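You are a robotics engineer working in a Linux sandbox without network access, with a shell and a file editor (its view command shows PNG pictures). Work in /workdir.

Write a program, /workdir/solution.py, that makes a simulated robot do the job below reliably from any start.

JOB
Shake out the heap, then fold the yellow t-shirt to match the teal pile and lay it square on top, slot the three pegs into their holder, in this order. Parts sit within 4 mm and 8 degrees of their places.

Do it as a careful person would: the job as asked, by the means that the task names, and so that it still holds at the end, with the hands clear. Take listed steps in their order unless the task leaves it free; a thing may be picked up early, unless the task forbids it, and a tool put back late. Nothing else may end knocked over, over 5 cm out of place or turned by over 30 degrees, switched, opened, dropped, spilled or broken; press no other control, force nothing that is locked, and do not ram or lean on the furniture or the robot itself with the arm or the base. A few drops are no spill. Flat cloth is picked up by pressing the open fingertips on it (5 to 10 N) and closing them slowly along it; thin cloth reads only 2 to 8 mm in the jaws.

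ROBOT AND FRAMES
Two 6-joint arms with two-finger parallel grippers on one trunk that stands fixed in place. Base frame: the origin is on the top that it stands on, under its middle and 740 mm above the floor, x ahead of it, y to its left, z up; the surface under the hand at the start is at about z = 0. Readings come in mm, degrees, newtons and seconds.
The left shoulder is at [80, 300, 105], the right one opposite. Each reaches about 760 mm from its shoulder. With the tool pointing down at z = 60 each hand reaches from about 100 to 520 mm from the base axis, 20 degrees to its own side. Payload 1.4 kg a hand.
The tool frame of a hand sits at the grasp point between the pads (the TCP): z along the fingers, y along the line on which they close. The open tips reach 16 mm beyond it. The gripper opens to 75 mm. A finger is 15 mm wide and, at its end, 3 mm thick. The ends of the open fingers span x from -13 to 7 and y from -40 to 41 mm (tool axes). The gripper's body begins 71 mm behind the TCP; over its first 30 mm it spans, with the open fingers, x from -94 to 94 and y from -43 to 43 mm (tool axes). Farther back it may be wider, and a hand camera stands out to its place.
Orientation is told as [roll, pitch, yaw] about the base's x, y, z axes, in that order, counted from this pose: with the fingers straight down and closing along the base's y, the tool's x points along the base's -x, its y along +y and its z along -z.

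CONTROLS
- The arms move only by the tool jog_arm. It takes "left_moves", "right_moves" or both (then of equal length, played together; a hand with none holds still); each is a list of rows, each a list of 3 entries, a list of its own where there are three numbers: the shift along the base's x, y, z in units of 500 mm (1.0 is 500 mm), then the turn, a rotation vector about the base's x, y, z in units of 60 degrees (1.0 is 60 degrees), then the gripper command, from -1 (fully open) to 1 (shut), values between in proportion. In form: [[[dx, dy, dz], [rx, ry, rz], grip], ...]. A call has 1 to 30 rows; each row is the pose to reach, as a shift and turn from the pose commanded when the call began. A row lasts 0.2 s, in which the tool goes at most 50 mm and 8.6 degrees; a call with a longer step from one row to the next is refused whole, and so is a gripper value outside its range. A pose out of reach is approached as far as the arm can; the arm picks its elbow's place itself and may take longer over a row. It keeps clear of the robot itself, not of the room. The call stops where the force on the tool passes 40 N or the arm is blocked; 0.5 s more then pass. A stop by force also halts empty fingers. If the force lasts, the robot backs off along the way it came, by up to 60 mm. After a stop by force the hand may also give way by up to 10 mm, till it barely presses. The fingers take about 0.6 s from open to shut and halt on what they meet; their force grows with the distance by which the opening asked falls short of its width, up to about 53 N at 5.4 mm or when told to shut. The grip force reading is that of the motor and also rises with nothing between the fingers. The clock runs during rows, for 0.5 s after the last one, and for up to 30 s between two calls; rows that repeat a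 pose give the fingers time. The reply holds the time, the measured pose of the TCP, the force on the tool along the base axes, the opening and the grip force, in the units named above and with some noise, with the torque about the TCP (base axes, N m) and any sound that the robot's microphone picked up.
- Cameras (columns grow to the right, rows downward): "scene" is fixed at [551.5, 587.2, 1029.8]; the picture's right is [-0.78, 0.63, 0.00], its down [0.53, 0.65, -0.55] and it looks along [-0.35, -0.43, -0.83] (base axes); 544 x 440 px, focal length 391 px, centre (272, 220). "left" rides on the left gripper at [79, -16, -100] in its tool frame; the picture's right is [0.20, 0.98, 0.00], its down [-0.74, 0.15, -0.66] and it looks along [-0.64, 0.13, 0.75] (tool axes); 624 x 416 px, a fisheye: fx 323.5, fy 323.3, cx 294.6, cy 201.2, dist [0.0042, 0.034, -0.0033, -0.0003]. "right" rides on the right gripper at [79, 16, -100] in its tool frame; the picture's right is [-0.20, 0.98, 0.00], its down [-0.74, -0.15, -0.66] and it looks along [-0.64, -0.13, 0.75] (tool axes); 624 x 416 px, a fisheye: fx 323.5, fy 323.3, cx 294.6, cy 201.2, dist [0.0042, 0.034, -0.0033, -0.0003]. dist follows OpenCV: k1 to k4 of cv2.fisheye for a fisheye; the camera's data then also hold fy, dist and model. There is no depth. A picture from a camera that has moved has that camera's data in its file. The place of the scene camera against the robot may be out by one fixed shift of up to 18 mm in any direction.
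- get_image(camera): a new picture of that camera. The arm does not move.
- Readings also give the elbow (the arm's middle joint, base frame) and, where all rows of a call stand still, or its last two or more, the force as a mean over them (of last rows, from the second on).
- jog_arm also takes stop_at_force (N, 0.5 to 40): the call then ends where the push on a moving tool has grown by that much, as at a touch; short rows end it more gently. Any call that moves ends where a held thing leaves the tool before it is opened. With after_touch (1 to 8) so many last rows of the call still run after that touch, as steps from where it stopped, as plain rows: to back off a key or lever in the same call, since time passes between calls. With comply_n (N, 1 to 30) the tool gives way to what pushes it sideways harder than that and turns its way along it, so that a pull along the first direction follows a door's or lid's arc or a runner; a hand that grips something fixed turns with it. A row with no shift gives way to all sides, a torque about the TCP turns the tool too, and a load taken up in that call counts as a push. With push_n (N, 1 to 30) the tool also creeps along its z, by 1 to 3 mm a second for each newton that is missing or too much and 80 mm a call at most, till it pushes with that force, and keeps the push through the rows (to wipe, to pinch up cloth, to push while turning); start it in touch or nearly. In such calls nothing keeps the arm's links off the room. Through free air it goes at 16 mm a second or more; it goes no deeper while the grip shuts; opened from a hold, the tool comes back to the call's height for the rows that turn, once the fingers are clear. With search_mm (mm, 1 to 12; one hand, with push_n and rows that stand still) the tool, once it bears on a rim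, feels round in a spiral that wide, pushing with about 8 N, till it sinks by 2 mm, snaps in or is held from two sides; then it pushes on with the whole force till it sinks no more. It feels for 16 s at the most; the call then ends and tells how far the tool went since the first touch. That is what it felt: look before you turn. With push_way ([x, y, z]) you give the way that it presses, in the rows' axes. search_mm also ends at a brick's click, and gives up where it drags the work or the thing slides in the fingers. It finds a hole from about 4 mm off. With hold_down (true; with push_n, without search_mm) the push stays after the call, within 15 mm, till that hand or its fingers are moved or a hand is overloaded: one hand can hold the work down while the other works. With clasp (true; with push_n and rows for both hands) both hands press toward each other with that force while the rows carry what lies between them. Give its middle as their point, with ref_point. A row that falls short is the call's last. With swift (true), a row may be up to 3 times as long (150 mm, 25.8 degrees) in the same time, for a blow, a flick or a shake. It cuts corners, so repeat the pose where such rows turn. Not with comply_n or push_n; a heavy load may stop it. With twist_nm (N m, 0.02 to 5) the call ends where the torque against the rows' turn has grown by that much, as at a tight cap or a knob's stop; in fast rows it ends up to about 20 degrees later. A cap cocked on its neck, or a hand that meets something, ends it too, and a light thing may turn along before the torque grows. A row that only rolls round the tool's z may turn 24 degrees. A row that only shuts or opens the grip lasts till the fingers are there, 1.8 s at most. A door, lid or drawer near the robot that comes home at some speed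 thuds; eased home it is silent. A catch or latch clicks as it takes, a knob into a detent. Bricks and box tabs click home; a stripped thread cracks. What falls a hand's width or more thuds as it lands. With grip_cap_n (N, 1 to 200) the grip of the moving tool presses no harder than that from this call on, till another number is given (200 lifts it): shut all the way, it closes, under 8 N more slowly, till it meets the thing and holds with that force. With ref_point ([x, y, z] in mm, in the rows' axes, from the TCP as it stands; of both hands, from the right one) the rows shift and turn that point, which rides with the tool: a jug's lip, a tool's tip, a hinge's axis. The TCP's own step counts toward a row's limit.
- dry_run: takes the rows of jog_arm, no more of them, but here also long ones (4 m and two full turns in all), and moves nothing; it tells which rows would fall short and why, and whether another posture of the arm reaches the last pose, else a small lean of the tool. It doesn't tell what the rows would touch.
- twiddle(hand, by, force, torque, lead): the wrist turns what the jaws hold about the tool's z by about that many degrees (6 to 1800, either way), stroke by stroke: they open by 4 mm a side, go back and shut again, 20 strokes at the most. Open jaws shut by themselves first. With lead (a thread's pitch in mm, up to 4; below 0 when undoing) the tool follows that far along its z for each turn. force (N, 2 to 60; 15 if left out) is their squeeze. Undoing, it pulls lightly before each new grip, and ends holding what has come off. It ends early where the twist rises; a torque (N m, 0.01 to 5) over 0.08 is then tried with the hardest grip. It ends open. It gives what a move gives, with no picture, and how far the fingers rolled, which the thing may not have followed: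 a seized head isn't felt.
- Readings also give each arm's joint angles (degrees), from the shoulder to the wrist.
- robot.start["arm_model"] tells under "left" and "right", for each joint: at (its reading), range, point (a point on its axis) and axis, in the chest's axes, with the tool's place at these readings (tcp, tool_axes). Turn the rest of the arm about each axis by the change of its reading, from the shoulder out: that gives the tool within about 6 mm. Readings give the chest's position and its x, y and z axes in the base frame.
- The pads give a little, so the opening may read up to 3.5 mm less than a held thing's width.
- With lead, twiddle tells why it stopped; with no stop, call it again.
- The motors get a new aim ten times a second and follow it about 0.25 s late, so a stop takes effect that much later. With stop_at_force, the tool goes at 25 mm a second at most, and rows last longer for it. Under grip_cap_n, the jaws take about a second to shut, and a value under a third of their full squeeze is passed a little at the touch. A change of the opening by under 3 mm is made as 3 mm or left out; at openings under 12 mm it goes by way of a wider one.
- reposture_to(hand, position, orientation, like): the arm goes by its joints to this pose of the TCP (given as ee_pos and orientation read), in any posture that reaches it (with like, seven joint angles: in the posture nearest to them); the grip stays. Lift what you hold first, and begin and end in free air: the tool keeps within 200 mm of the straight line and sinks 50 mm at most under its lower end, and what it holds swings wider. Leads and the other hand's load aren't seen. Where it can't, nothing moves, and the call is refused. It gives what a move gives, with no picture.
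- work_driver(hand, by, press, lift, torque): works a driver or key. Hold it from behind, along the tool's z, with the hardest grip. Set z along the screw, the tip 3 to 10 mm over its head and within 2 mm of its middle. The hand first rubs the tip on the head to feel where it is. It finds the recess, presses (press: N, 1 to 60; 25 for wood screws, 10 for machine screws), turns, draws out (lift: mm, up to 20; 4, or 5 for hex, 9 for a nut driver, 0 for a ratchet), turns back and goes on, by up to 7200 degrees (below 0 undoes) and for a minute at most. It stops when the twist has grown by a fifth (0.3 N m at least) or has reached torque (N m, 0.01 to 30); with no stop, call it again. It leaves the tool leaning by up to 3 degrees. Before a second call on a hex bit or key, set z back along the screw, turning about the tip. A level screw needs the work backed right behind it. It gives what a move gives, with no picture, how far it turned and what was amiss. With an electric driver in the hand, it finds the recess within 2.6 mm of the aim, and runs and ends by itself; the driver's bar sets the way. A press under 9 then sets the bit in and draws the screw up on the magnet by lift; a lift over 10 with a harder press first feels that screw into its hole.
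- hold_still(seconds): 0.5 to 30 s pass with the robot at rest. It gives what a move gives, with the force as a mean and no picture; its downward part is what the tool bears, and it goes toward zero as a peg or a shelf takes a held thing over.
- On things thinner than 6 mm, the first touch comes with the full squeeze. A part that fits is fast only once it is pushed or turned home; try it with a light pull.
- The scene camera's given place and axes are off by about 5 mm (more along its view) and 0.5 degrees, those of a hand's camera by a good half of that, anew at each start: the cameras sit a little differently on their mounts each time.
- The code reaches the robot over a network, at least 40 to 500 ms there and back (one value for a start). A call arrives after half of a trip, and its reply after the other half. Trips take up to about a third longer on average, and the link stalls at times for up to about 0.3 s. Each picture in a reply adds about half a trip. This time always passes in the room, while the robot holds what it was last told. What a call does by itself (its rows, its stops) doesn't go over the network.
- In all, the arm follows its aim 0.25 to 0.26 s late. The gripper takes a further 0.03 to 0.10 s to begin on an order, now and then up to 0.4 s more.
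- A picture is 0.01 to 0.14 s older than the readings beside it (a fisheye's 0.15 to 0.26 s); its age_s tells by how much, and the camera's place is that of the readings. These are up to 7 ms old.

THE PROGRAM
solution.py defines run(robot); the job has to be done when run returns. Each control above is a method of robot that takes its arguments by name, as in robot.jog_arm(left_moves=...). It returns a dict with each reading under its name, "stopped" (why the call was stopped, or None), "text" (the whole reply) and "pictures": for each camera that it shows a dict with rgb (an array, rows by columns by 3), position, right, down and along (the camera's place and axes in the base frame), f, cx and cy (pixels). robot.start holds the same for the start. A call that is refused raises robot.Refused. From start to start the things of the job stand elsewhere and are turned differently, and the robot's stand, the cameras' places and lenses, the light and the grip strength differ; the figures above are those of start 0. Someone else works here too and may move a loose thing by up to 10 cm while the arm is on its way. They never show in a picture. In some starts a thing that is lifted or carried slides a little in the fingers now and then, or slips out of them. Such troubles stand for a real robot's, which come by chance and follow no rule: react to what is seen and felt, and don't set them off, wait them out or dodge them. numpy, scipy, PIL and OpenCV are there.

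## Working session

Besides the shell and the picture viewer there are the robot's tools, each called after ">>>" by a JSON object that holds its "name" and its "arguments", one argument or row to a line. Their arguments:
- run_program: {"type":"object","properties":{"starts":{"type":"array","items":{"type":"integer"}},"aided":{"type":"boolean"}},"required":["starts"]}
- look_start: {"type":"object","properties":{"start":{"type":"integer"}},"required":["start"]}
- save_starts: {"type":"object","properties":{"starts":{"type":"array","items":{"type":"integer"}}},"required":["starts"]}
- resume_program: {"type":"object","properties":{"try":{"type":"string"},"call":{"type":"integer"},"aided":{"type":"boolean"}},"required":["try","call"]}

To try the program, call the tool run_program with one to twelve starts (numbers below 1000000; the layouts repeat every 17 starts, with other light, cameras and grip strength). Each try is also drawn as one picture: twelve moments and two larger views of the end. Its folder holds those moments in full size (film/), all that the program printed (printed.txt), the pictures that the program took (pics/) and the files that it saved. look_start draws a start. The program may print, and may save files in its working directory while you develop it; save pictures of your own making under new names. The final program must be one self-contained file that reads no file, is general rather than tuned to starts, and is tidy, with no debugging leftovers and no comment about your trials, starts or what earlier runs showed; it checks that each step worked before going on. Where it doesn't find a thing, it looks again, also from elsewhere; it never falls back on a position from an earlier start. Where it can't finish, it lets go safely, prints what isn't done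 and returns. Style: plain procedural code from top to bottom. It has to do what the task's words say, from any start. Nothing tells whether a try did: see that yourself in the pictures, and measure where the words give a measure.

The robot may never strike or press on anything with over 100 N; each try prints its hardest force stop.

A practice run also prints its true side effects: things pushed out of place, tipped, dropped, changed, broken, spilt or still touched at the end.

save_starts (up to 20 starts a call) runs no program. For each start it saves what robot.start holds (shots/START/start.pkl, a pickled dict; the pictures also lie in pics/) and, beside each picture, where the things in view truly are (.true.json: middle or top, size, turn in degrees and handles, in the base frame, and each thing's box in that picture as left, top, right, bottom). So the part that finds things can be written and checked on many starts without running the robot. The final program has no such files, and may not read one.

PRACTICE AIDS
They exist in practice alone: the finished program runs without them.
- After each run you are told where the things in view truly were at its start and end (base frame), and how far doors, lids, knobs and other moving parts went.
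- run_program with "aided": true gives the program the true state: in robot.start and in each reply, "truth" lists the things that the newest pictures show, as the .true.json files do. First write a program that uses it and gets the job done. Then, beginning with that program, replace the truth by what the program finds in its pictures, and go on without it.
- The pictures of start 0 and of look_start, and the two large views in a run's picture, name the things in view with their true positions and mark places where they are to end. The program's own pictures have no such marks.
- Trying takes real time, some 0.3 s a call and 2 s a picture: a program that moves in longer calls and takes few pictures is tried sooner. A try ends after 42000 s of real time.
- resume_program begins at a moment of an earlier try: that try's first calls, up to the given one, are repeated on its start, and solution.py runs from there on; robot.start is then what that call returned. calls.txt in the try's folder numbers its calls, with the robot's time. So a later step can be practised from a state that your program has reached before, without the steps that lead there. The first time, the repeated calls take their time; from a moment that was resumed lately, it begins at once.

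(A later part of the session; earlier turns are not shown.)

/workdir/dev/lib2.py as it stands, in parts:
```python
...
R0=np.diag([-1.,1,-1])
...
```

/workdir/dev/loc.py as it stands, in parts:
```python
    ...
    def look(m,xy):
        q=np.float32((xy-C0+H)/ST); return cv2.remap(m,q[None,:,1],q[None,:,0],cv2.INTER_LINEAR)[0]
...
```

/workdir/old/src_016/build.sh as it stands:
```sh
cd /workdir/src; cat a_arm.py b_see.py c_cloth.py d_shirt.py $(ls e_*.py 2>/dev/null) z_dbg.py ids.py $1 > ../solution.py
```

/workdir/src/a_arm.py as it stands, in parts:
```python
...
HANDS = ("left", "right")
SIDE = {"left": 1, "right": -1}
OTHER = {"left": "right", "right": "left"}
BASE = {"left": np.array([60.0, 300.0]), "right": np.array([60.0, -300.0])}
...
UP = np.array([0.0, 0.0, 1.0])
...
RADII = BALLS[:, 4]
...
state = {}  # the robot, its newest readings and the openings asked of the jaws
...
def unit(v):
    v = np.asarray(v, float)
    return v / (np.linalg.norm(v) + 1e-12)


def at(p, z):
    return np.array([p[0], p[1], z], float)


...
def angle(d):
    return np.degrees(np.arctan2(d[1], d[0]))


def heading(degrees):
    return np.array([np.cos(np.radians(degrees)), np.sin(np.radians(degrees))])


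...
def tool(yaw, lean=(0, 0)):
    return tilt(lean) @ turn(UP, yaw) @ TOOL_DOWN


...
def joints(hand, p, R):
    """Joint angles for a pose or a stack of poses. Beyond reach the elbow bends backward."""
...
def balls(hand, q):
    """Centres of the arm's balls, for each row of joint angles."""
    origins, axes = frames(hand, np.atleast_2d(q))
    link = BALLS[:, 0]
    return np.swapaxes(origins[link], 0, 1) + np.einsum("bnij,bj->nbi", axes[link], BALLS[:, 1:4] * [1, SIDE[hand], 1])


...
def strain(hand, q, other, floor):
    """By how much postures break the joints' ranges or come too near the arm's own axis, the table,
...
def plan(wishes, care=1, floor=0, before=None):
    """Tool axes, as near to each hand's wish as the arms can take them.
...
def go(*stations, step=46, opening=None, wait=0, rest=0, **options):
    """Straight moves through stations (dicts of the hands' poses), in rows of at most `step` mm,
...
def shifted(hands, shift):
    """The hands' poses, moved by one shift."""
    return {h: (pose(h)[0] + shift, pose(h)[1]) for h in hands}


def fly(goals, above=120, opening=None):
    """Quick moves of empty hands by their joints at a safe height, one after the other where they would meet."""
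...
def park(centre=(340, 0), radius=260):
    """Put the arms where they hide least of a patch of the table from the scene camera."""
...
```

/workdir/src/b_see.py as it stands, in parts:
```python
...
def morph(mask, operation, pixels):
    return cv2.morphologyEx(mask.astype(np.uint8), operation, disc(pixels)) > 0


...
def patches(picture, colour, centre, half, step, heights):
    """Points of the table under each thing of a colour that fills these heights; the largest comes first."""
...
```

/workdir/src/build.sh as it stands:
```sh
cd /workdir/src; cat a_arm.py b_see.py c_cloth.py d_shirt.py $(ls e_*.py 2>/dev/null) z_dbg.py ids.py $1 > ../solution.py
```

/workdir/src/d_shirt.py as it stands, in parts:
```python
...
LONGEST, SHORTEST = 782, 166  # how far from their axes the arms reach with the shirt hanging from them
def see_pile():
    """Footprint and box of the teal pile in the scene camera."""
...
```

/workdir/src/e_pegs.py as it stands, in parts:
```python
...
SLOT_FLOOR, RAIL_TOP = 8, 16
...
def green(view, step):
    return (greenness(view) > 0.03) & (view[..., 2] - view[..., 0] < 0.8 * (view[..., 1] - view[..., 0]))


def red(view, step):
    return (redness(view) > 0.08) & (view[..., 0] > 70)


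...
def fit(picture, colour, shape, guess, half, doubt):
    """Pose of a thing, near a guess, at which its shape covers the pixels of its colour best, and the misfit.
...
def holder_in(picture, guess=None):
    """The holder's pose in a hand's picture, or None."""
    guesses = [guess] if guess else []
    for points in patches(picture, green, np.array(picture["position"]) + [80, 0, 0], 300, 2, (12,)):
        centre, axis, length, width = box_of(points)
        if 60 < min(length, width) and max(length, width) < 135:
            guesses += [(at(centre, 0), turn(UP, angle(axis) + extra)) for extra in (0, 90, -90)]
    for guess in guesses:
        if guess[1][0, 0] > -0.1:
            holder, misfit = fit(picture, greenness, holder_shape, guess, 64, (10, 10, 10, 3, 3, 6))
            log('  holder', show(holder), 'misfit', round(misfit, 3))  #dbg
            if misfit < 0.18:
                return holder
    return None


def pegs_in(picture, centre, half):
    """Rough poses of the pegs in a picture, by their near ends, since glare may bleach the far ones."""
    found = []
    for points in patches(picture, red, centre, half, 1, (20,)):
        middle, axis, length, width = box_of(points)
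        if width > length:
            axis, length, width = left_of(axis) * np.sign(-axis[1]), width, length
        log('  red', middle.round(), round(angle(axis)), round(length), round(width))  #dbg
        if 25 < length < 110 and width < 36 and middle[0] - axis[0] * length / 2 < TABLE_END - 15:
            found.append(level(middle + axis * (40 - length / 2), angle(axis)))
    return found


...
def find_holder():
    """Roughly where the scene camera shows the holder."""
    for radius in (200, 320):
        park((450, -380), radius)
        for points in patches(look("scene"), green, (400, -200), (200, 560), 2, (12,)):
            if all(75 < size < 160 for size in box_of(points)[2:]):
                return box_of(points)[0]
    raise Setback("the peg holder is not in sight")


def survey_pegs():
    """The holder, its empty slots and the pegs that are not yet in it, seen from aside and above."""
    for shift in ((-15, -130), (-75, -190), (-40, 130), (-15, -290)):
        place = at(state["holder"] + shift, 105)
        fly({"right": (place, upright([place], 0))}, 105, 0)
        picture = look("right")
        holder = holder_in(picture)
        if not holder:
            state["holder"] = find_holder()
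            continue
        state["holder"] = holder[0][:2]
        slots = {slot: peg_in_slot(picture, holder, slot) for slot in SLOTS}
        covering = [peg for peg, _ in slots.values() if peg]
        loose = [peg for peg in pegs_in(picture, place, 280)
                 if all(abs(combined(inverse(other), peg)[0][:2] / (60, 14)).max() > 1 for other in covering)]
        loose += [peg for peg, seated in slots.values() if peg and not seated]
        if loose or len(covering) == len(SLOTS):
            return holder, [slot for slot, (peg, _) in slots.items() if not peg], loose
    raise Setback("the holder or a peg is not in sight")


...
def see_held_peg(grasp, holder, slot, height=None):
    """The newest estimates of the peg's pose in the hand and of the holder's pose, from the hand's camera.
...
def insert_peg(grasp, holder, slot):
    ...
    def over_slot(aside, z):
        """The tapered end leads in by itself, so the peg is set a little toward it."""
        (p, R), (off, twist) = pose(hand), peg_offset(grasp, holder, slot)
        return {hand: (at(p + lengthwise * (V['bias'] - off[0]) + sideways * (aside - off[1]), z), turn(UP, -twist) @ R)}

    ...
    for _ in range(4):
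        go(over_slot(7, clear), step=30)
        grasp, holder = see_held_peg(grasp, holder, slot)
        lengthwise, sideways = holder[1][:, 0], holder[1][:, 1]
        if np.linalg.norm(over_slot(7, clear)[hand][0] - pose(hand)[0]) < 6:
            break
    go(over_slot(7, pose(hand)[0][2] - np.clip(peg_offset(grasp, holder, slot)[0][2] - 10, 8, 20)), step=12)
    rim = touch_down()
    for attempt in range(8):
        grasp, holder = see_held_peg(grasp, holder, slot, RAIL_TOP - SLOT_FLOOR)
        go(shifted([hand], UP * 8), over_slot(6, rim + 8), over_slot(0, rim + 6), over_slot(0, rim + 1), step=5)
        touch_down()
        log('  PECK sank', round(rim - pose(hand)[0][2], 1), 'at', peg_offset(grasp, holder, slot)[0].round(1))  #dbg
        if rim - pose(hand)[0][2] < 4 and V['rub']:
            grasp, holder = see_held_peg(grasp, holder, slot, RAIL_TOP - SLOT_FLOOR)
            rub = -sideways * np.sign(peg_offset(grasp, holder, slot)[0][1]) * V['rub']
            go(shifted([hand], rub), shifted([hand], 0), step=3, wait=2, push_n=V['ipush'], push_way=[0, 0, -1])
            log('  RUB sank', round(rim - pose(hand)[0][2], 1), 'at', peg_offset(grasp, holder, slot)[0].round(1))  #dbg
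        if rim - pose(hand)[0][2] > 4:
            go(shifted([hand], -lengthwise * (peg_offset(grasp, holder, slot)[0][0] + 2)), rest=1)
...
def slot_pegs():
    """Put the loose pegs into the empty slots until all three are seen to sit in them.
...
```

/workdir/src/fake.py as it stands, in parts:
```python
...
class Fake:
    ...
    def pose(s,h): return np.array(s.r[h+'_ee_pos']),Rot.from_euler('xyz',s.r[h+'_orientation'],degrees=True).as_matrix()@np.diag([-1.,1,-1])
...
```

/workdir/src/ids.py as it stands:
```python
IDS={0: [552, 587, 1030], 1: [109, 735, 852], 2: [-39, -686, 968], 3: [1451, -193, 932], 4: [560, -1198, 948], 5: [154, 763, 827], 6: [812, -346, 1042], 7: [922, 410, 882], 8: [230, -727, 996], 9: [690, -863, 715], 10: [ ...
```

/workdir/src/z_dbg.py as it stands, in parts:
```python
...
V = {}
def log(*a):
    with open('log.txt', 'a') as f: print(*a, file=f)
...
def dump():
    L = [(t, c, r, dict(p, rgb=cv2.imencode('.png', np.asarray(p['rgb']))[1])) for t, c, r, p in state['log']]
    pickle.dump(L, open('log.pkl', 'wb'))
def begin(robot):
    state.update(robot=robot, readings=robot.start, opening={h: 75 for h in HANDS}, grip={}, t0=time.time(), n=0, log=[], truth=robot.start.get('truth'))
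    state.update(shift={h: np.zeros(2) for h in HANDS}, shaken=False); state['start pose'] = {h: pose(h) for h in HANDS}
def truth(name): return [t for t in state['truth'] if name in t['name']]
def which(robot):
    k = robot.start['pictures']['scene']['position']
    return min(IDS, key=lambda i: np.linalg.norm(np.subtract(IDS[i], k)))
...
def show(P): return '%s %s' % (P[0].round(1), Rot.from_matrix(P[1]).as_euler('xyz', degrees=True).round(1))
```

View /tmp/a.jpg

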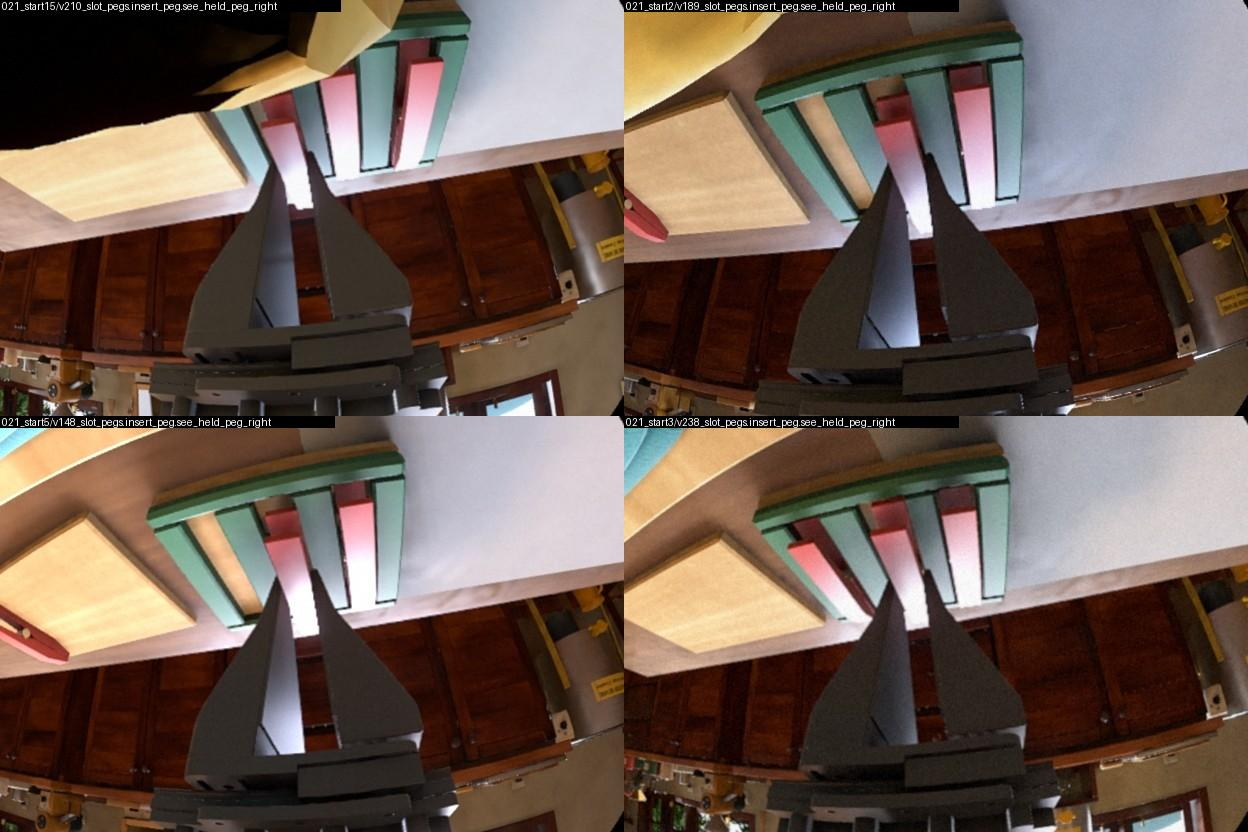

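```bash
cd /workdir && mkdir -p old/src_021 && cp src/* old/src_021/ 2>/dev/null; python - <<'E'
import re
p='src/e_pegs.py'; s=open(p).read()
s=s.replace('''def red(view, step):''','''def green_block(view, step):
    """Green, with the slots between the holder's rails filled in."""
    return morph(green(view, step), cv2.MORPH_CLOSE, 30 / step)


def red(view, step):''')
s=s.replace('''    guesses = [guess] if guess else []
    for points in patches(picture, green, np.array''','''    guesses = [guess] if guess else []
    for points in patches(picture, green_block, np.array''')
s=s.replace('''    for guess in guesses:
        if guess[1][0, 0] > -0.1:
            holder, misfit = fit(picture, greenness, holder_shape, guess, 64, (10, 10, 10, 3, 3, 6))
            log('  holder', show(holder), 'misfit', round(misfit, 3))  #dbg
            if misfit < 0.18:
                return holder''','''    for start in guesses:
        if start[1][0, 0] > -0.1:
            holder, misfit = fit(picture, greenness, holder_shape, start, 64, (10, 10, 10, 3, 3, 6))
            log('  holder', show(holder), 'misfit', round(misfit, 3))  #dbg
            stayed = start is guess and np.linalg.norm(holder[0] - guess[0]) < 8
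            if misfit < (0.42 if stayed else 0.2):
                return holder''')
s=s.replace("if 25 < length < 110 and width < 36","if 16 < length < 110 and width < 36")
s=s.replace('patches(look("scene"), green, (400, -200)','patches(look("scene"), green_block, (400, -200)')
s=s.replace("((-15, -130), (-75, -190), (-40, 130), (-15, -290))","((-70, -90), (-70, -170), (-60, 110), (-70, -280))")
s=s.replace('''    for attempt in range(8):
        grasp, holder = see_held_peg(grasp, holder, slot, RAIL_TOP - SLOT_FLOOR)
        go(shifted([hand], UP * 8), over_slot(6, rim + 8), over_slot(0, rim + 6), over_slot(0, rim + 1), step=5)
''','''    for _ in range(10):
        grasp, holder = see_held_peg(grasp, holder, slot, RAIL_TOP - SLOT_FLOOR)
        go(shifted([hand], UP * 8), over_slot(6, rim + 8), step=5)
        go(over_slot(0, rim + 6), over_slot(0, rim + 1), step=5)
''')
open(p,'w').write(s)
E
cat > src/job19.py <<'E'
def cal_poses(hand, n, heap, pile, dice):
    other = balls(OTHER[hand], joints(OTHER[hand], *pose(OTHER[hand])))
    start = state["robot"].start["pictures"][hand]; p0, R0 = state["start pose"][hand]
    mount, sight = R0.T @ (np.array(start["position"]) - p0), R0.T @ unit(np.array(start["along"]) - .15 * np.array(start["down"]))
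    out = []
    while len(out) < n:
        p = np.array([dice.uniform(160, 570), dice.uniform(-260, 240), dice.uniform(40, 170)])
        R = tool(dice.uniform(-180, 180), heading(dice.uniform(0, 360)) * dice.choice([6, 12, 25, 45, 60]))
        q = joints(hand, p, R)[None]
        if strain(hand, q, other, 25)[0] > .5: continue
        b = balls(hand, q)[0]
        if any(((np.linalg.norm(b[:, :2] - c, axis=1) < r + RADII) & (b[:, 2] - RADII < h)).any() for c, r, h in ((heap, 135, 130), (pile, 190, 70))): continue
        eye, d = p + R @ mount, R @ sight
        if d[2] > -.55: continue
        g = (eye - d * eye[2] / d[2])[:2]
        if min(np.linalg.norm(g - c) for c in ((170, heap[1] - 170), (540, heap[1] - 170), (170, heap[1] - 300))) > 130: continue
        out.append((p, R))
    return out
def job():
    outline, pile = see_pile()
    park((350, 0), 300); look('scene')
    heap = np.array(truth('yellow')[0]['centre'][:2]); dice = np.random.default_rng(which(state['robot']))
    for hand in HANDS:
        poses = cal_poses(hand, 26, heap, pile[0], dice)
        for g in poses + poses[:4]:
            fly({hand: g}, 160, 0); go(shifted([hand], 0)); look(hand)
        for dx, lean in ((70, 55), (-80, 55), (70, 72)):
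            place = at(pile[0] + [dx, 70 * SIDE[hand]], 100); out = unit(place[:2] - BASE[hand])
            place[:2] -= out * max(0, np.linalg.norm(place[:2] - BASE[hand]) - LONGEST + 30)
            wish = tool(angle(out) + 100, out * lean) if hand == "left" else tool(-lean * 1.3 * (dx > 0))
            fly({hand: (place, plan({hand: (place, wish)})[0][hand])}, 150, 0); go(shifted([hand], 0)); look(hand)
        park((350, 0), 300)
    look('scene')
    slot_pegs()
def run(robot):
    begin(robot); V.update(VAR[which(robot)]); log(V)
    try: job()
    except Setback as e: log('STOPPED', e); print('STOPPED', e); look('scene')
    finally: dump()
DEF = dict(trace=0, pics=0, pegs=1, tpush=7, aside=6, bias=3, rub=16, ipush=4, prounds=7)
VAR = {i: dict(DEF) for i in IDS}
E
sh src/build.sh job19.py; python src/fake.py 1 12; grep -c "^#" /tmp/fk/log.txt
```

```text
STOPPED the holder or a peg is not in sight
END 1 263.2 cpu 16 bad [] gap []
STOPPED the holder or a peg is not in sight
STOPPED the holder or a peg is not in sight
END 12 247.8 cpu 13 bad [] gap []
STOPPED the holder or a peg is not in sight
142
```

>>> {"name": "run_program", "arguments": {
  "starts": [1,4,8,13,15,16,12,2,3,5,0,6],
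  "aided": true
}}

```text
start 1: the program ran to its end; ended at 466 s after 322 calls; force stops 0; side effects: none; picture: runs/022_start1/film.png
truly, at the start (base frame, mm): yellow t-shirt middle [347.0, 174.0, 33.0], its own corners (two of the hem, then the upper outer ends) [[412.0, 177.0, 2.0], [357.0, 179.0, 1.0], [319.0, 272.0, 1.0], [404.0, 96.0, 6.0]], the middle of its top edge [265.0, 180.0, 2.0], 20% lying open; peg holder middle [500.0, -392.0, 8.0], turned 86.0 degrees; red peg middle [501.0, -587.0, 17.0], turned 93.0 degrees; red peg middle [498.0, -540.0, 17.0], turned 93.0 degrees; red peg middle [496.0, -493.0, 17.0], turned 93.0 degrees; folded teal t-shirt middle [275.0, -494.0, 39.0], turned 96.0 degrees; folded teal t-shirt middle [274.0, -501.0, 18.0], turned 93.0 degrees; laundry board middle [278.0, -497.0, 4.0], turned 95.0 degrees; checked napkin middle [223.0, -722.0, 25.0], its own corners [[254.0, -725.0, 1.0], [195.0, -649.0, 5.0], [148.0, -725.0, 39.0], [313.0, -754.0, 2.0]], 20% lying open; clothes peg board middle [498.0, -540.0, 4.0], turned 93.0 degrees
truly, at the end (base frame, mm): yellow t-shirt middle [347.0, 174.0, 33.0], its own corners (two of the hem, then the upper outer ends) [[412.0, 177.0, 2.0], [357.0, 179.0, 1.0], [319.0, 272.0, 1.0], [404.0, 96.0, 6.0]], the middle of its top edge [265.0, 180.0, 2.0], 20% lying open; peg holder middle [499.0, -407.0, 8.0], turned 87.0 degrees; red peg middle [497.0, -437.0, 17.0], turned 86.0 degrees; red peg middle [499.0, -407.0, 17.0], turned 87.0 degrees; red peg middle [501.0, -377.0, 17.0], turned 87.0 degrees; clothes peg board middle [499.0, -540.0, 4.0], turned 93.0 degrees; folded teal t-shirt middle [275.0, -494.0, 39.0], turned 96.0 degrees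; folded teal t-shirt middle [274.0, -501.0, 18.0], turned 93.0 degrees; laundry board middle [278.0, -497.0, 4.0], turned 95.0 degrees; checked napkin middle [223.0, -722.0, 25.0], its own corners [[254.0, -725.0, 1.0], [195.0, -649.0, 5.0], [148.0, -725.0, 39.0], [313.0, -754.0, 2.0]], 20% lying open

start 4: the program ran to its end; ended at 629 s after 510 calls; force stops 0; side effects: none; picture: runs/022_start4/film.png
truly, at the start (base frame, mm): yellow t-shirt middle [347.0, 174.0, 33.0], its own corners (two of the hem, then the upper outer ends) [[412.0, 177.0, 2.0], [357.0, 179.0, 1.0], [319.0, 272.0, 1.0], [404.0, 96.0, 6.0]], the middle of its top edge [265.0, 180.0, 2.0], 20% lying open; peg holder middle [497.0, -395.0, 8.0], turned 90.0 degrees; red peg middle [499.0, -588.0, 17.0], turned 90.0 degrees; red peg middle [499.0, -541.0, 17.0], turned 90.0 degrees; red peg middle [499.0, -494.0, 17.0], turned 90.0 degrees; folded teal t-shirt middle [277.0, -469.0, 39.0], turned 95.0 degrees; folded teal t-shirt middle [276.0, -475.0, 18.0], turned 93.0 degrees; laundry board middle [280.0, -471.0, 4.0], turned 94.0 degrees; checked napkin middle [223.0, -722.0, 25.0], its own corners [[254.0, -725.0, 1.0], [195.0, -649.0, 5.0], [148.0, -725.0, 39.0], [313.0, -754.0, 2.0]], 20% lying open; clothes peg board middle [499.0, -541.0, 4.0], turned 90.0 degrees
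truly, at the end (base frame, mm): yellow t-shirt middle [347.0, 174.0, 33.0], its own corners (two of the hem, then the upper outer ends) [[412.0, 177.0, 2.0], [357.0, 179.0, 1.0], [319.0, 272.0, 1.0], [404.0, 96.0, 6.0]], the middle of its top edge [265.0, 180.0, 2.0], 20% lying open; peg holder middle [500.0, -425.0, 8.0], turned 89.0 degrees; red peg middle [501.0, -455.0, 17.0], turned 89.0 degrees; red peg middle [498.0, -424.0, 17.0], turned 89.0 degrees; red peg middle [502.0, -394.0, 17.0], turned 89.0 degrees; clothes peg board middle [499.0, -550.0, 4.0], turned 89.0 degrees; folded teal t-shirt middle [277.0, -469.0, 39.0], turned 95.0 degrees; folded teal t-shirt middle [276.0, -475.0, 18.0], turned 93.0 degrees; laundry board middle [280.0, -471.0, 4.0], turned 94.0 degrees; checked napkin middle [223.0, -722.0, 25.0], its own corners [[254.0, -725.0, 1.0], [195.0, -649.0, 5.0], [148.0, -725.0, 39.0], [313.0, -754.0, 2.0]], 20% lying open
Trying again, as the peg does not go into its slot
Trying again, as the peg does not go into its slot

start 8: the program ran to its end; ended at 555 s after 477 calls; force stops 0; side effects: none; picture: runs/022_start8/film.png
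truly, at the start (base frame, mm): yellow t-shirt middle [347.0, 174.0, 33.0], its own corners (two of the hem, then the upper outer ends) [[412.0, 177.0, 2.0], [357.0, 179.0, 1.0], [319.0, 272.0, 1.0], [404.0, 96.0, 6.0]], the middle of its top edge [265.0, 180.0, 2.0], 20% lying open; peg holder middle [497.0, -396.0, 8.0], turned 86.0 degrees; red peg middle [497.0, -587.0, 17.0], turned 90.0 degrees; red peg middle [497.0, -540.0, 17.0], turned 90.0 degrees; red peg middle [497.0, -493.0, 17.0], turned 90.0 degrees; folded teal t-shirt middle [284.0, -476.0, 39.0], turned 95.0 degrees; folded teal t-shirt middle [283.0, -482.0, 18.0], turned 92.0 degrees; laundry board middle [287.0, -479.0, 4.0], turned 93.0 degrees; checked napkin middle [223.0, -722.0, 25.0], its own corners [[254.0, -725.0, 1.0], [195.0, -649.0, 5.0], [148.0, -725.0, 39.0], [313.0, -754.0, 2.0]], 20% lying open; clothes peg board middle [497.0, -540.0, 4.0], turned 90.0 degrees
truly, at the end (base frame, mm): yellow t-shirt middle [347.0, 174.0, 33.0], its own corners (two of the hem, then the upper outer ends) [[412.0, 177.0, 2.0], [357.0, 179.0, 1.0], [319.0, 272.0, 1.0], [404.0, 96.0, 6.0]], the middle of its top edge [265.0, 180.0, 2.0], 20% lying open; peg holder middle [494.0, -428.0, 8.0], turned 89.0 degrees; red peg middle [497.0, -599.0, 17.0], turned 89.0 degrees; red peg middle [471.0, -270.0, 9.0], turned 89.0 degrees; red peg middle [473.0, -219.0, 9.0], turned 90.0 degrees; folded teal t-shirt middle [284.0, -476.0, 39.0], turned 95.0 degrees; folded teal t-shirt middle [283.0, -482.0, 18.0], turned 92.0 degrees; laundry board middle [287.0, -479.0, 4.0], turned 93.0 degrees; clothes peg board middle [498.0, -553.0, 4.0], turned 89.0 degrees
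Trying again, as the peg does not go into its slot
STOPPED not all pegs are in the holder

start 13: the program ran to its end; ended at 506 s after 375 calls; force stops 0; side effects: none; picture: runs/022_start13/film.png
truly, at the start (base frame, mm): yellow t-shirt middle [347.0, 174.0, 33.0], its own corners (two of the hem, then the upper outer ends) [[412.0, 177.0, 2.0], [357.0, 179.0, 1.0], [319.0, 272.0, 1.0], [404.0, 96.0, 6.0]], the middle of its top edge [265.0, 180.0, 2.0], 20% lying open; peg holder middle [505.0, -397.0, 8.0], turned 88.0 degrees; red peg middle [489.0, -597.0, 17.0], turned 89.0 degrees; red peg middle [489.0, -550.0, 17.0], turned 89.0 degrees; red peg middle [490.0, -503.0, 17.0], turned 89.0 degrees; folded teal t-shirt middle [279.0, -495.0, 39.0], turned 89.0 degrees; folded teal t-shirt middle [280.0, -497.0, 18.0], turned 87.0 degrees; laundry board middle [281.0, -498.0, 4.0], turned 88.0 degrees; checked napkin middle [223.0, -722.0, 25.0], its own corners [[254.0, -725.0, 1.0], [195.0, -649.0, 5.0], [148.0, -725.0, 39.0], [313.0, -754.0, 2.0]], 20% lying open; clothes peg board middle [489.0, -550.0, 4.0], turned 89.0 degrees
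truly, at the end (base frame, mm): yellow t-shirt middle [347.0, 174.0, 33.0], its own corners (two of the hem, then the upper outer ends) [[412.0, 177.0, 2.0], [357.0, 179.0, 1.0], [319.0, 272.0, 1.0], [404.0, 96.0, 6.0]], the middle of its top edge [265.0, 180.0, 2.0], 20% lying open; peg holder middle [508.0, -420.0, 8.0], turned 93.0 degrees; red peg middle [510.0, -450.0, 17.0], turned 93.0 degrees; red peg middle [510.0, -419.0, 17.0], turned 93.0 degrees; red peg middle [509.0, -390.0, 17.0], turned 93.0 degrees; clothes peg board middle [489.0, -551.0, 4.0], turned 90.0 degrees; folded teal t-shirt middle [279.0, -495.0, 39.0], turned 89.0 degrees; folded teal t-shirt middle [280.0, -497.0, 18.0], turned 87.0 degrees; laundry board middle [281.0, -498.0, 4.0], turned 88.0 degrees; checked napkin middle [223.0, -722.0, 25.0], its own corners [[254.0, -725.0, 1.0], [195.0, -649.0, 5.0], [148.0, -725.0, 39.0], [313.0, -754.0, 2.0]], 20% lying open

start 15: the program ran to its end; ended at 467 s after 386 calls; force stops 0; side effects: none; picture: runs/022_start15/film.png
truly, at the start (base frame, mm): yellow t-shirt middle [347.0, 174.0, 33.0], its own corners (two of the hem, then the upper outer ends) [[412.0, 177.0, 2.0], [357.0, 179.0, 1.0], [319.0, 272.0, 1.0], [404.0, 96.0, 6.0]], the middle of its top edge [265.0, 180.0, 2.0], 20% lying open; peg holder middle [497.0, -395.0, 8.0], turned 90.0 degrees; red peg middle [497.0, -587.0, 17.0], turned 90.0 degrees; red peg middle [497.0, -540.0, 17.0], turned 90.0 degrees; red peg middle [497.0, -493.0, 17.0], turned 90.0 degrees; folded teal t-shirt middle [290.0, -496.0, 39.0], turned 89.0 degrees; folded teal t-shirt middle [291.0, -498.0, 18.0], turned 87.0 degrees; laundry board middle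 [292.0, -499.0, 4.0], turned 88.0 degrees; checked napkin middle [223.0, -722.0, 25.0], its own corners [[254.0, -725.0, 1.0], [195.0, -649.0, 5.0], [148.0, -725.0, 39.0], [313.0, -754.0, 2.0]], 20% lying open; clothes peg board middle [497.0, -540.0, 4.0], turned 90.0 degrees
truly, at the end (base frame, mm): yellow t-shirt middle [347.0, 174.0, 33.0], its own corners (two of the hem, then the upper outer ends) [[412.0, 177.0, 2.0], [357.0, 179.0, 1.0], [319.0, 272.0, 1.0], [404.0, 96.0, 6.0]], the middle of its top edge [265.0, 180.0, 2.0], 20% lying open; peg holder middle [506.0, -408.0, 8.0], turned 90.0 degrees; red peg middle [507.0, -438.0, 17.0], turned 91.0 degrees; red peg middle [506.0, -408.0, 17.0], turned 90.0 degrees; red peg middle [507.0, -377.0, 17.0], turned 90.0 degrees; clothes peg board middle [497.0, -540.0, 4.0], turned 90.0 degrees; folded teal t-shirt middle [290.0, -496.0, 39.0], turned 89.0 degrees; folded teal t-shirt middle [291.0, -498.0, 18.0], turned 87.0 degrees; laundry board middle [292.0, -499.0, 4.0], turned 88.0 degrees; checked napkin middle [223.0, -722.0, 25.0], its own corners [[254.0, -725.0, 1.0], [195.0, -649.0, 5.0], [148.0, -725.0, 39.0], [313.0, -754.0, 2.0]], 20% lying open
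Trying again, as the peg does not go into its slot

start 16: the program ran to its end; ended at 612 s after 508 calls; force stops 0; side effects: none; picture: runs/022_start16/film.png
truly, at the start (base frame, mm): yellow t-shirt middle [347.0, 174.0, 33.0], its own corners (two of the hem, then the upper outer ends) [[412.0, 177.0, 2.0], [357.0, 179.0, 1.0], [319.0, 272.0, 1.0], [404.0, 96.0, 6.0]], the middle of its top edge [265.0, 180.0, 2.0], 20% lying open; peg holder middle [497.0, -395.0, 8.0], turned 90.0 degrees; red peg middle [507.0, -586.0, 17.0], turned 89.0 degrees; red peg middle [508.0, -539.0, 17.0], turned 89.0 degrees; red peg middle [508.0, -492.0, 17.0], turned 89.0 degrees; folded teal t-shirt middle [274.0, -451.0, 39.0], turned 97.0 degrees; folded teal t-shirt middle [274.0, -458.0, 18.0], turned 95.0 degrees; laundry board middle [278.0, -453.0, 4.0], turned 96.0 degrees; checked napkin middle [223.0, -722.0, 25.0], its own corners [[254.0, -725.0, 1.0], [195.0, -649.0, 5.0], [148.0, -725.0, 39.0], [313.0, -754.0, 2.0]], 20% lying open; clothes peg board middle [508.0, -539.0, 4.0], turned 89.0 degrees
truly, at the end (base frame, mm): yellow t-shirt middle [347.0, 174.0, 33.0], its own corners (two of the hem, then the upper outer ends) [[412.0, 177.0, 2.0], [357.0, 179.0, 1.0], [319.0, 272.0, 1.0], [404.0, 96.0, 6.0]], the middle of its top edge [265.0, 180.0, 2.0], 20% lying open; peg holder middle [505.0, -434.0, 8.0], turned 94.0 degrees; red peg middle [515.0, -602.0, 17.0], turned 93.0 degrees; red peg middle [455.0, -336.0, 9.0], turned 95.0 degrees; red peg middle [504.0, -404.0, 17.0], turned 95.0 degrees; folded teal t-shirt middle [274.0, -451.0, 39.0], turned 97.0 degrees; folded teal t-shirt middle [274.0, -458.0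, 18.0], turned 95.0 degrees; laundry board middle [278.0, -453.0, 4.0], turned 96.0 degrees; clothes peg board middle [514.0, -561.0, 4.0], turned 93.0 degrees; checked napkin middle [223.0, -722.0, 25.0], its own corners [[254.0, -725.0, 1.0], [195.0, -649.0, 5.0], [148.0, -725.0, 39.0], [313.0, -754.0, 2.0]], 20% lying open
Trying again, as the peg does not go into its slot
Trying again, as the peg does not go into its slot
STOPPED not all pegs are in the holder

start 12: the program ran to its end; ended at 359 s after 293 calls; force stops 0; side effects: none; picture: runs/022_start12/film.png
truly, at the start (base frame, mm): yellow t-shirt middle [347.0, 324.0, 33.0], its own corners (two of the hem, then the upper outer ends) [[412.0, 327.0, 2.0], [357.0, 329.0, 1.0], [319.0, 422.0, 1.0], [404.0, 246.0, 6.0]], the middle of its top edge [265.0, 330.0, 2.0], 20% lying open; peg holder middle [513.0, -240.0, 8.0], turned 84.0 degrees; red peg middle [509.0, -446.0, 17.0], turned 88.0 degrees; red peg middle [511.0, -399.0, 17.0], turned 88.0 degrees; red peg middle [512.0, -352.0, 17.0], turned 88.0 degrees; folded teal t-shirt middle [280.0, -321.0, 39.0], turned 92.0 degrees; folded teal t-shirt middle [282.0, -325.0, 18.0], turned 89.0 degrees; laundry board middle [283.0, -324.0, 4.0], turned 91.0 degrees; clothes peg board middle [511.0, -399.0, 4.0], turned 88.0 degrees; checked napkin middle [223.0, -572.0, 25.0], its own corners [[254.0, -575.0, 1.0], [195.0, -499.0, 5.0], [148.0, -575.0, 39.0], [313.0, -604.0, 2.0]], 20% lying open
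truly, at the end (base frame, mm): yellow t-shirt middle [347.0, 324.0, 33.0], its own corners (two of the hem, then the upper outer ends) [[412.0, 327.0, 2.0], [357.0, 329.0, 1.0], [319.0, 422.0, 1.0], [404.0, 246.0, 6.0]], the middle of its top edge [265.0, 330.0, 2.0], 20% lying open; peg holder middle [513.0, -246.0, 8.0], turned 83.0 degrees; red peg middle [508.0, -276.0, 17.0], turned 83.0 degrees; red peg middle [514.0, -245.0, 17.0], turned 83.0 degrees; red peg middle [518.0, -217.0, 17.0], turned 82.0 degrees; clothes peg board middle [511.0, -399.0, 4.0], turned 88.0 degrees; folded teal t-shirt middle [280.0, -321.0, 39.0], turned 92.0 degrees; folded teal t-shirt middle [282.0, -325.0, 18.0], turned 89.0 degrees; laundry board middle [283.0, -324.0, 4.0], turned 91.0 degrees; checked napkin middle [223.0, -572.0, 25.0], its own corners [[254.0, -575.0, 1.0], [195.0, -499.0, 5.0], [148.0, -575.0, 39.0], [313.0, -604.0, 2.0]], 20% lying open

start 2: the program ran to its end; ended at 437 s after 326 calls; force stops 0; side effects: none; picture: runs/022_start2/film.png
truly, at the start (base frame, mm): yellow t-shirt middle [357.0, 186.0, 33.0], its own corners (two of the hem, then the upper outer ends) [[292.0, 183.0, 2.0], [347.0, 181.0, 1.0], [385.0, 88.0, 1.0], [300.0, 264.0, 6.0]], the middle of its top edge [439.0, 180.0, 2.0], 20% lying open; peg holder middle [494.0, -391.0, 8.0], turned 91.0 degrees; red peg middle [490.0, -585.0, 17.0], turned 87.0 degrees; red peg middle [493.0, -538.0, 17.0], turned 87.0 degrees; red peg middle [495.0, -491.0, 17.0], turned 87.0 degrees; folded teal t-shirt middle [284.0, -519.0, 39.0], turned 90.0 degrees; folded teal t-shirt middle [285.0, -522.0, 18.0], turned 88.0 degrees; laundry board middle [287.0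, -522.0, 4.0], turned 89.0 degrees; checked napkin middle [223.0, -722.0, 25.0], its own corners [[254.0, -725.0, 1.0], [195.0, -649.0, 5.0], [148.0, -725.0, 39.0], [313.0, -754.0, 2.0]], 20% lying open; clothes peg board middle [493.0, -538.0, 4.0], turned 87.0 degrees
truly, at the end (base frame, mm): yellow t-shirt middle [357.0, 186.0, 33.0], its own corners (two of the hem, then the upper outer ends) [[292.0, 183.0, 2.0], [347.0, 181.0, 1.0], [385.0, 88.0, 1.0], [300.0, 264.0, 6.0]], the middle of its top edge [439.0, 180.0, 2.0], 20% lying open; peg holder middle [493.0, -407.0, 8.0], turned 91.0 degrees; red peg middle [493.0, -437.0, 17.0], turned 91.0 degrees; red peg middle [492.0, -408.0, 17.0], turned 91.0 degrees; red peg middle [493.0, -378.0, 17.0], turned 91.0 degrees; clothes peg board middle [493.0, -540.0, 4.0], turned 88.0 degrees; folded teal t-shirt middle [284.0, -519.0, 39.0], turned 90.0 degrees; folded teal t-shirt middle [285.0, -522.0, 18.0], turned 88.0 degrees; laundry board middle [287.0, -522.0, 4.0], turned 89.0 degrees; checked napkin middle [223.0, -722.0, 25.0], its own corners [[254.0, -725.0, 1.0], [195.0, -649.0, 5.0], [148.0, -725.0, 39.0], [313.0, -754.0, 2.0]], 20% lying open
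Trying again, as the holder is not where it was seen

start 3: the program ran to its end; ended at 330 s after 294 calls; force stops 0; side effects: none; picture: runs/022_start3/film.png
truly, at the start (base frame, mm): yellow t-shirt middle [357.0, 186.0, 33.0], its own corners (two of the hem, then the upper outer ends) [[292.0, 183.0, 2.0], [347.0, 181.0, 1.0], [385.0, 88.0, 1.0], [300.0, 264.0, 6.0]], the middle of its top edge [439.0, 180.0, 2.0], 20% lying open; peg holder middle [493.0, -392.0, 8.0], turned 84.0 degrees; red peg middle [497.0, -587.0, 17.0], turned 90.0 degrees; red peg middle [497.0, -540.0, 17.0], turned 90.0 degrees; red peg middle [497.0, -493.0, 17.0], turned 90.0 degrees; folded teal t-shirt middle [282.0, -498.0, 39.0], turned 91.0 degrees; folded teal t-shirt middle [284.0, -501.0, 18.0], turned 89.0 degrees; laundry board middle [285.0, -501.0, 4.0], turned 90.0 degrees; checked napkin middle [223.0, -722.0, 25.0], its own corners [[254.0, -725.0, 1.0], [195.0, -649.0, 5.0], [148.0, -725.0, 39.0], [313.0, -754.0, 2.0]], 20% lying open; clothes peg board middle [497.0, -540.0, 4.0], turned 90.0 degrees; goods board middle [282.0, 325.0, -236.0], turned 90.0 degrees; seeder beak board middle [257.0, -625.0, -232.0], turned 90.0 degrees; cup board middle [337.0, 130.0, -225.0], turned 90.0 degrees; seeder cover board middle [257.0, -365.0, -230.0], turned 90.0 degrees
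truly, at the end (base frame, mm): yellow t-shirt middle [357.0, 186.0, 33.0], its own corners (two of the hem, then the upper outer ends) [[292.0, 183.0, 2.0], [347.0, 181.0, 1.0], [385.0, 88.0, 1.0], [300.0, 264.0, 6.0]], the middle of its top edge [439.0, 180.0, 2.0], 20% lying open; peg holder middle [493.0, -408.0, 8.0], turned 84.0 degrees; red peg middle [490.0, -438.0, 17.0], turned 84.0 degrees; red peg middle [494.0, -408.0, 17.0], turned 84.0 degrees; red peg middle [496.0, -378.0, 17.0], turned 84.0 degrees; clothes peg board middle [497.0, -541.0, 4.0], turned 90.0 degrees; folded teal t-shirt middle [282.0, -498.0, 39.0], turned 91.0 degrees; folded teal t-shirt middle [284.0, -501.0, 18.0], turned 89.0 degrees; laundry board middle [285.0, -501.0, 4.0], turned 90.0 degrees; checked napkin middle [223.0, -722.0, 25.0], its own corners [[254.0, -725.0, 1.0], [195.0, -649.0, 5.0], [148.0, -725.0, 39.0], [313.0, -754.0, 2.0]], 20% lying open; seeder beak board middle [257.0, -625.0, -232.0], turned 90.0 degrees; seeder cover board middle [257.0, -365.0, -230.0], turned 90.0 degrees

start 5: the program ran to its end; ended at 385 s after 318 calls; force stops 0; side effects: none; picture: runs/022_start5/film.png
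truly, at the start (base frame, mm): yellow t-shirt middle [357.0, 186.0, 33.0], its own corners (two of the hem, then the upper outer ends) [[292.0, 183.0, 2.0], [347.0, 181.0, 1.0], [385.0, 88.0, 1.0], [300.0, 264.0, 6.0]], the middle of its top edge [439.0, 180.0, 2.0], 20% lying open; peg holder middle [497.0, -395.0, 8.0], turned 90.0 degrees; red peg middle [505.0, -593.0, 17.0], turned 95.0 degrees; red peg middle [500.0, -546.0, 17.0], turned 95.0 degrees; red peg middle [496.0, -500.0, 17.0], turned 95.0 degrees; folded teal t-shirt middle [282.0, -486.0, 39.0], turned 89.0 degrees; folded teal t-shirt middle [284.0, -488.0, 18.0], turned 87.0 degrees; laundry board middle [285.0, -489.0, 4.0], turned 88.0 degrees; checked napkin middle [223.0, -722.0, 25.0], its own corners [[254.0, -725.0, 1.0], [195.0, -649.0, 5.0], [148.0, -725.0, 39.0], [313.0, -754.0, 2.0]], 20% lying open; clothes peg board middle [500.0, -546.0, 4.0], turned 95.0 degrees
truly, at the end (base frame, mm): yellow t-shirt middle [357.0, 186.0, 33.0], its own corners (two of the hem, then the upper outer ends) [[292.0, 183.0, 2.0], [347.0, 181.0, 1.0], [385.0, 88.0, 1.0], [300.0, 264.0, 6.0]], the middle of its top edge [439.0, 180.0, 2.0], 20% lying open; peg holder middle [496.0, -405.0, 8.0], turned 90.0 degrees; red peg middle [497.0, -435.0, 17.0], turned 90.0 degrees; red peg middle [497.0, -406.0, 17.0], turned 90.0 degrees; red peg middle [498.0, -376.0, 17.0], turned 90.0 degrees; clothes peg board middle [500.0, -546.0, 4.0], turned 95.0 degrees; folded teal t-shirt middle [282.0, -486.0, 39.0], turned 89.0 degrees; folded teal t-shirt middle [284.0, -488.0, 18.0], turned 87.0 degrees; laundry board middle [285.0, -489.0, 4.0], turned 88.0 degrees; checked napkin middle [223.0,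 -722.0, 25.0], its own corners [[254.0, -725.0, 1.0], [195.0, -649.0, 5.0], [148.0, -725.0, 39.0], [313.0, -754.0, 2.0]], 20% lying open
Trying again, as the holder is not where it was seen

start 0: the program ran to its end; ended at 337 s after 290 calls; force stops 0; side effects: none; picture: runs/022_start0/film.png
truly, at the start (base frame, mm): yellow t-shirt middle [357.0, 336.0, 33.0], its own corners (two of the hem, then the upper outer ends) [[292.0, 333.0, 2.0], [347.0, 331.0, 1.0], [385.0, 238.0, 1.0], [300.0, 414.0, 6.0]], the middle of its top edge [439.0, 330.0, 2.0], 20% lying open; peg holder middle [497.0, -245.0, 8.0], turned 90.0 degrees; red peg middle [495.0, -444.0, 17.0], turned 80.0 degrees; red peg middle [503.0, -398.0, 17.0], turned 80.0 degrees; red peg middle [511.0, -351.0, 17.0], turned 80.0 degrees; folded teal t-shirt middle [282.0, -361.0, 39.0], turned 92.0 degrees; folded teal t-shirt middle [283.0, -365.0, 18.0], turned 90.0 degrees; laundry board middle [285.0, -364.0, 4.0], turned 91.0 degrees; clothes peg board middle [503.0, -398.0, 4.0], turned 80.0 degrees; checked napkin middle [223.0, -572.0, 25.0], its own corners [[254.0, -575.0, 1.0], [195.0, -499.0, 5.0], [148.0, -575.0, 39.0], [313.0, -604.0, 2.0]], 20% lying open
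truly, at the end (base frame, mm): yellow t-shirt middle [357.0, 336.0, 33.0], its own corners (two of the hem, then the upper outer ends) [[292.0, 333.0, 2.0], [347.0, 331.0, 1.0], [385.0, 238.0, 1.0], [300.0, 414.0, 6.0]], the middle of its top edge [439.0, 330.0, 2.0], 20% lying open; peg holder middle [497.0, -260.0, 8.0], turned 89.0 degrees; red peg middle [496.0, -291.0, 17.0], turned 89.0 degrees; red peg middle [499.0, -260.0, 17.0], turned 89.0 degrees; red peg middle [498.0, -230.0, 17.0], turned 89.0 degrees; clothes peg board middle [503.0, -398.0, 4.0], turned 80.0 degrees; folded teal t-shirt middle [282.0, -361.0, 39.0], turned 92.0 degrees; folded teal t-shirt middle [283.0, -365.0, 18.0], turned 90.0 degrees; laundry board middle [285.0, -364.0, 4.0], turned 91.0 degrees; checked napkin middle [223.0, -572.0, 25.0], its own corners [[254.0, -575.0, 1.0], [195.0, -499.0, 5.0], [148.0, -575.0, 39.0], [313.0, -604.0, 2.0]], 20% lying open

start 6: the program ran to its end; ended at 389 s after 299 calls; force stops 0; side effects: none; picture: runs/022_start6/film.png
truly, at the start (base frame, mm): yellow t-shirt middle [357.0, 186.0, 33.0], its own corners (two of the hem, then the upper outer ends) [[292.0, 183.0, 2.0], [347.0, 181.0, 1.0], [385.0, 88.0, 1.0], [300.0, 264.0, 6.0]], the middle of its top edge [439.0, 180.0, 2.0], 20% lying open; peg holder middle [497.0, -395.0, 8.0], turned 90.0 degrees; red peg middle [497.0, -587.0, 17.0], turned 90.0 degrees; red peg middle [497.0, -540.0, 17.0], turned 90.0 degrees; red peg middle [497.0, -493.0, 17.0], turned 90.0 degrees; folded teal t-shirt middle [287.0, -481.0, 39.0], turned 87.0 degrees; folded teal t-shirt middle [288.0, -481.0, 18.0], turned 85.0 degrees; laundry board middle [289.0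, -484.0, 4.0], turned 86.0 degrees; checked napkin middle [223.0, -722.0, 25.0], its own corners [[254.0, -725.0, 1.0], [195.0, -649.0, 5.0], [148.0, -725.0, 39.0], [313.0, -754.0, 2.0]], 20% lying open; clothes peg board middle [497.0, -540.0, 4.0], turned 90.0 degrees
truly, at the end (base frame, mm): yellow t-shirt middle [357.0, 186.0, 33.0], its own corners (two of the hem, then the upper outer ends) [[292.0, 183.0, 2.0], [347.0, 181.0, 1.0], [385.0, 88.0, 1.0], [300.0, 264.0, 6.0]], the middle of its top edge [439.0, 180.0, 2.0], 20% lying open; peg holder middle [498.0, -394.0, 8.0], turned 89.0 degrees; red peg middle [497.0, -425.0, 17.0], turned 90.0 degrees; red peg middle [497.0, -394.0, 17.0], turned 90.0 degrees; red peg middle [498.0, -365.0, 17.0], turned 89.0 degrees; clothes peg board middle [497.0, -540.0, 4.0], turned 90.0 degrees; folded teal t-shirt middle [287.0, -481.0, 39.0], turned 87.0 degrees; folded teal t-shirt middle [288.0, -481.0, 18.0], turned 85.0 degrees; laundry board middle [289.0, -484.0, 4.0], turned 86.0 degrees; checked napkin middle [223.0, -722.0, 25.0], its own corners [[254.0, -725.0, 1.0], [195.0, -649.0, 5.0], [148.0, -725.0, 39.0], [313.0, -754.0, 2.0]], 20% lying open
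```

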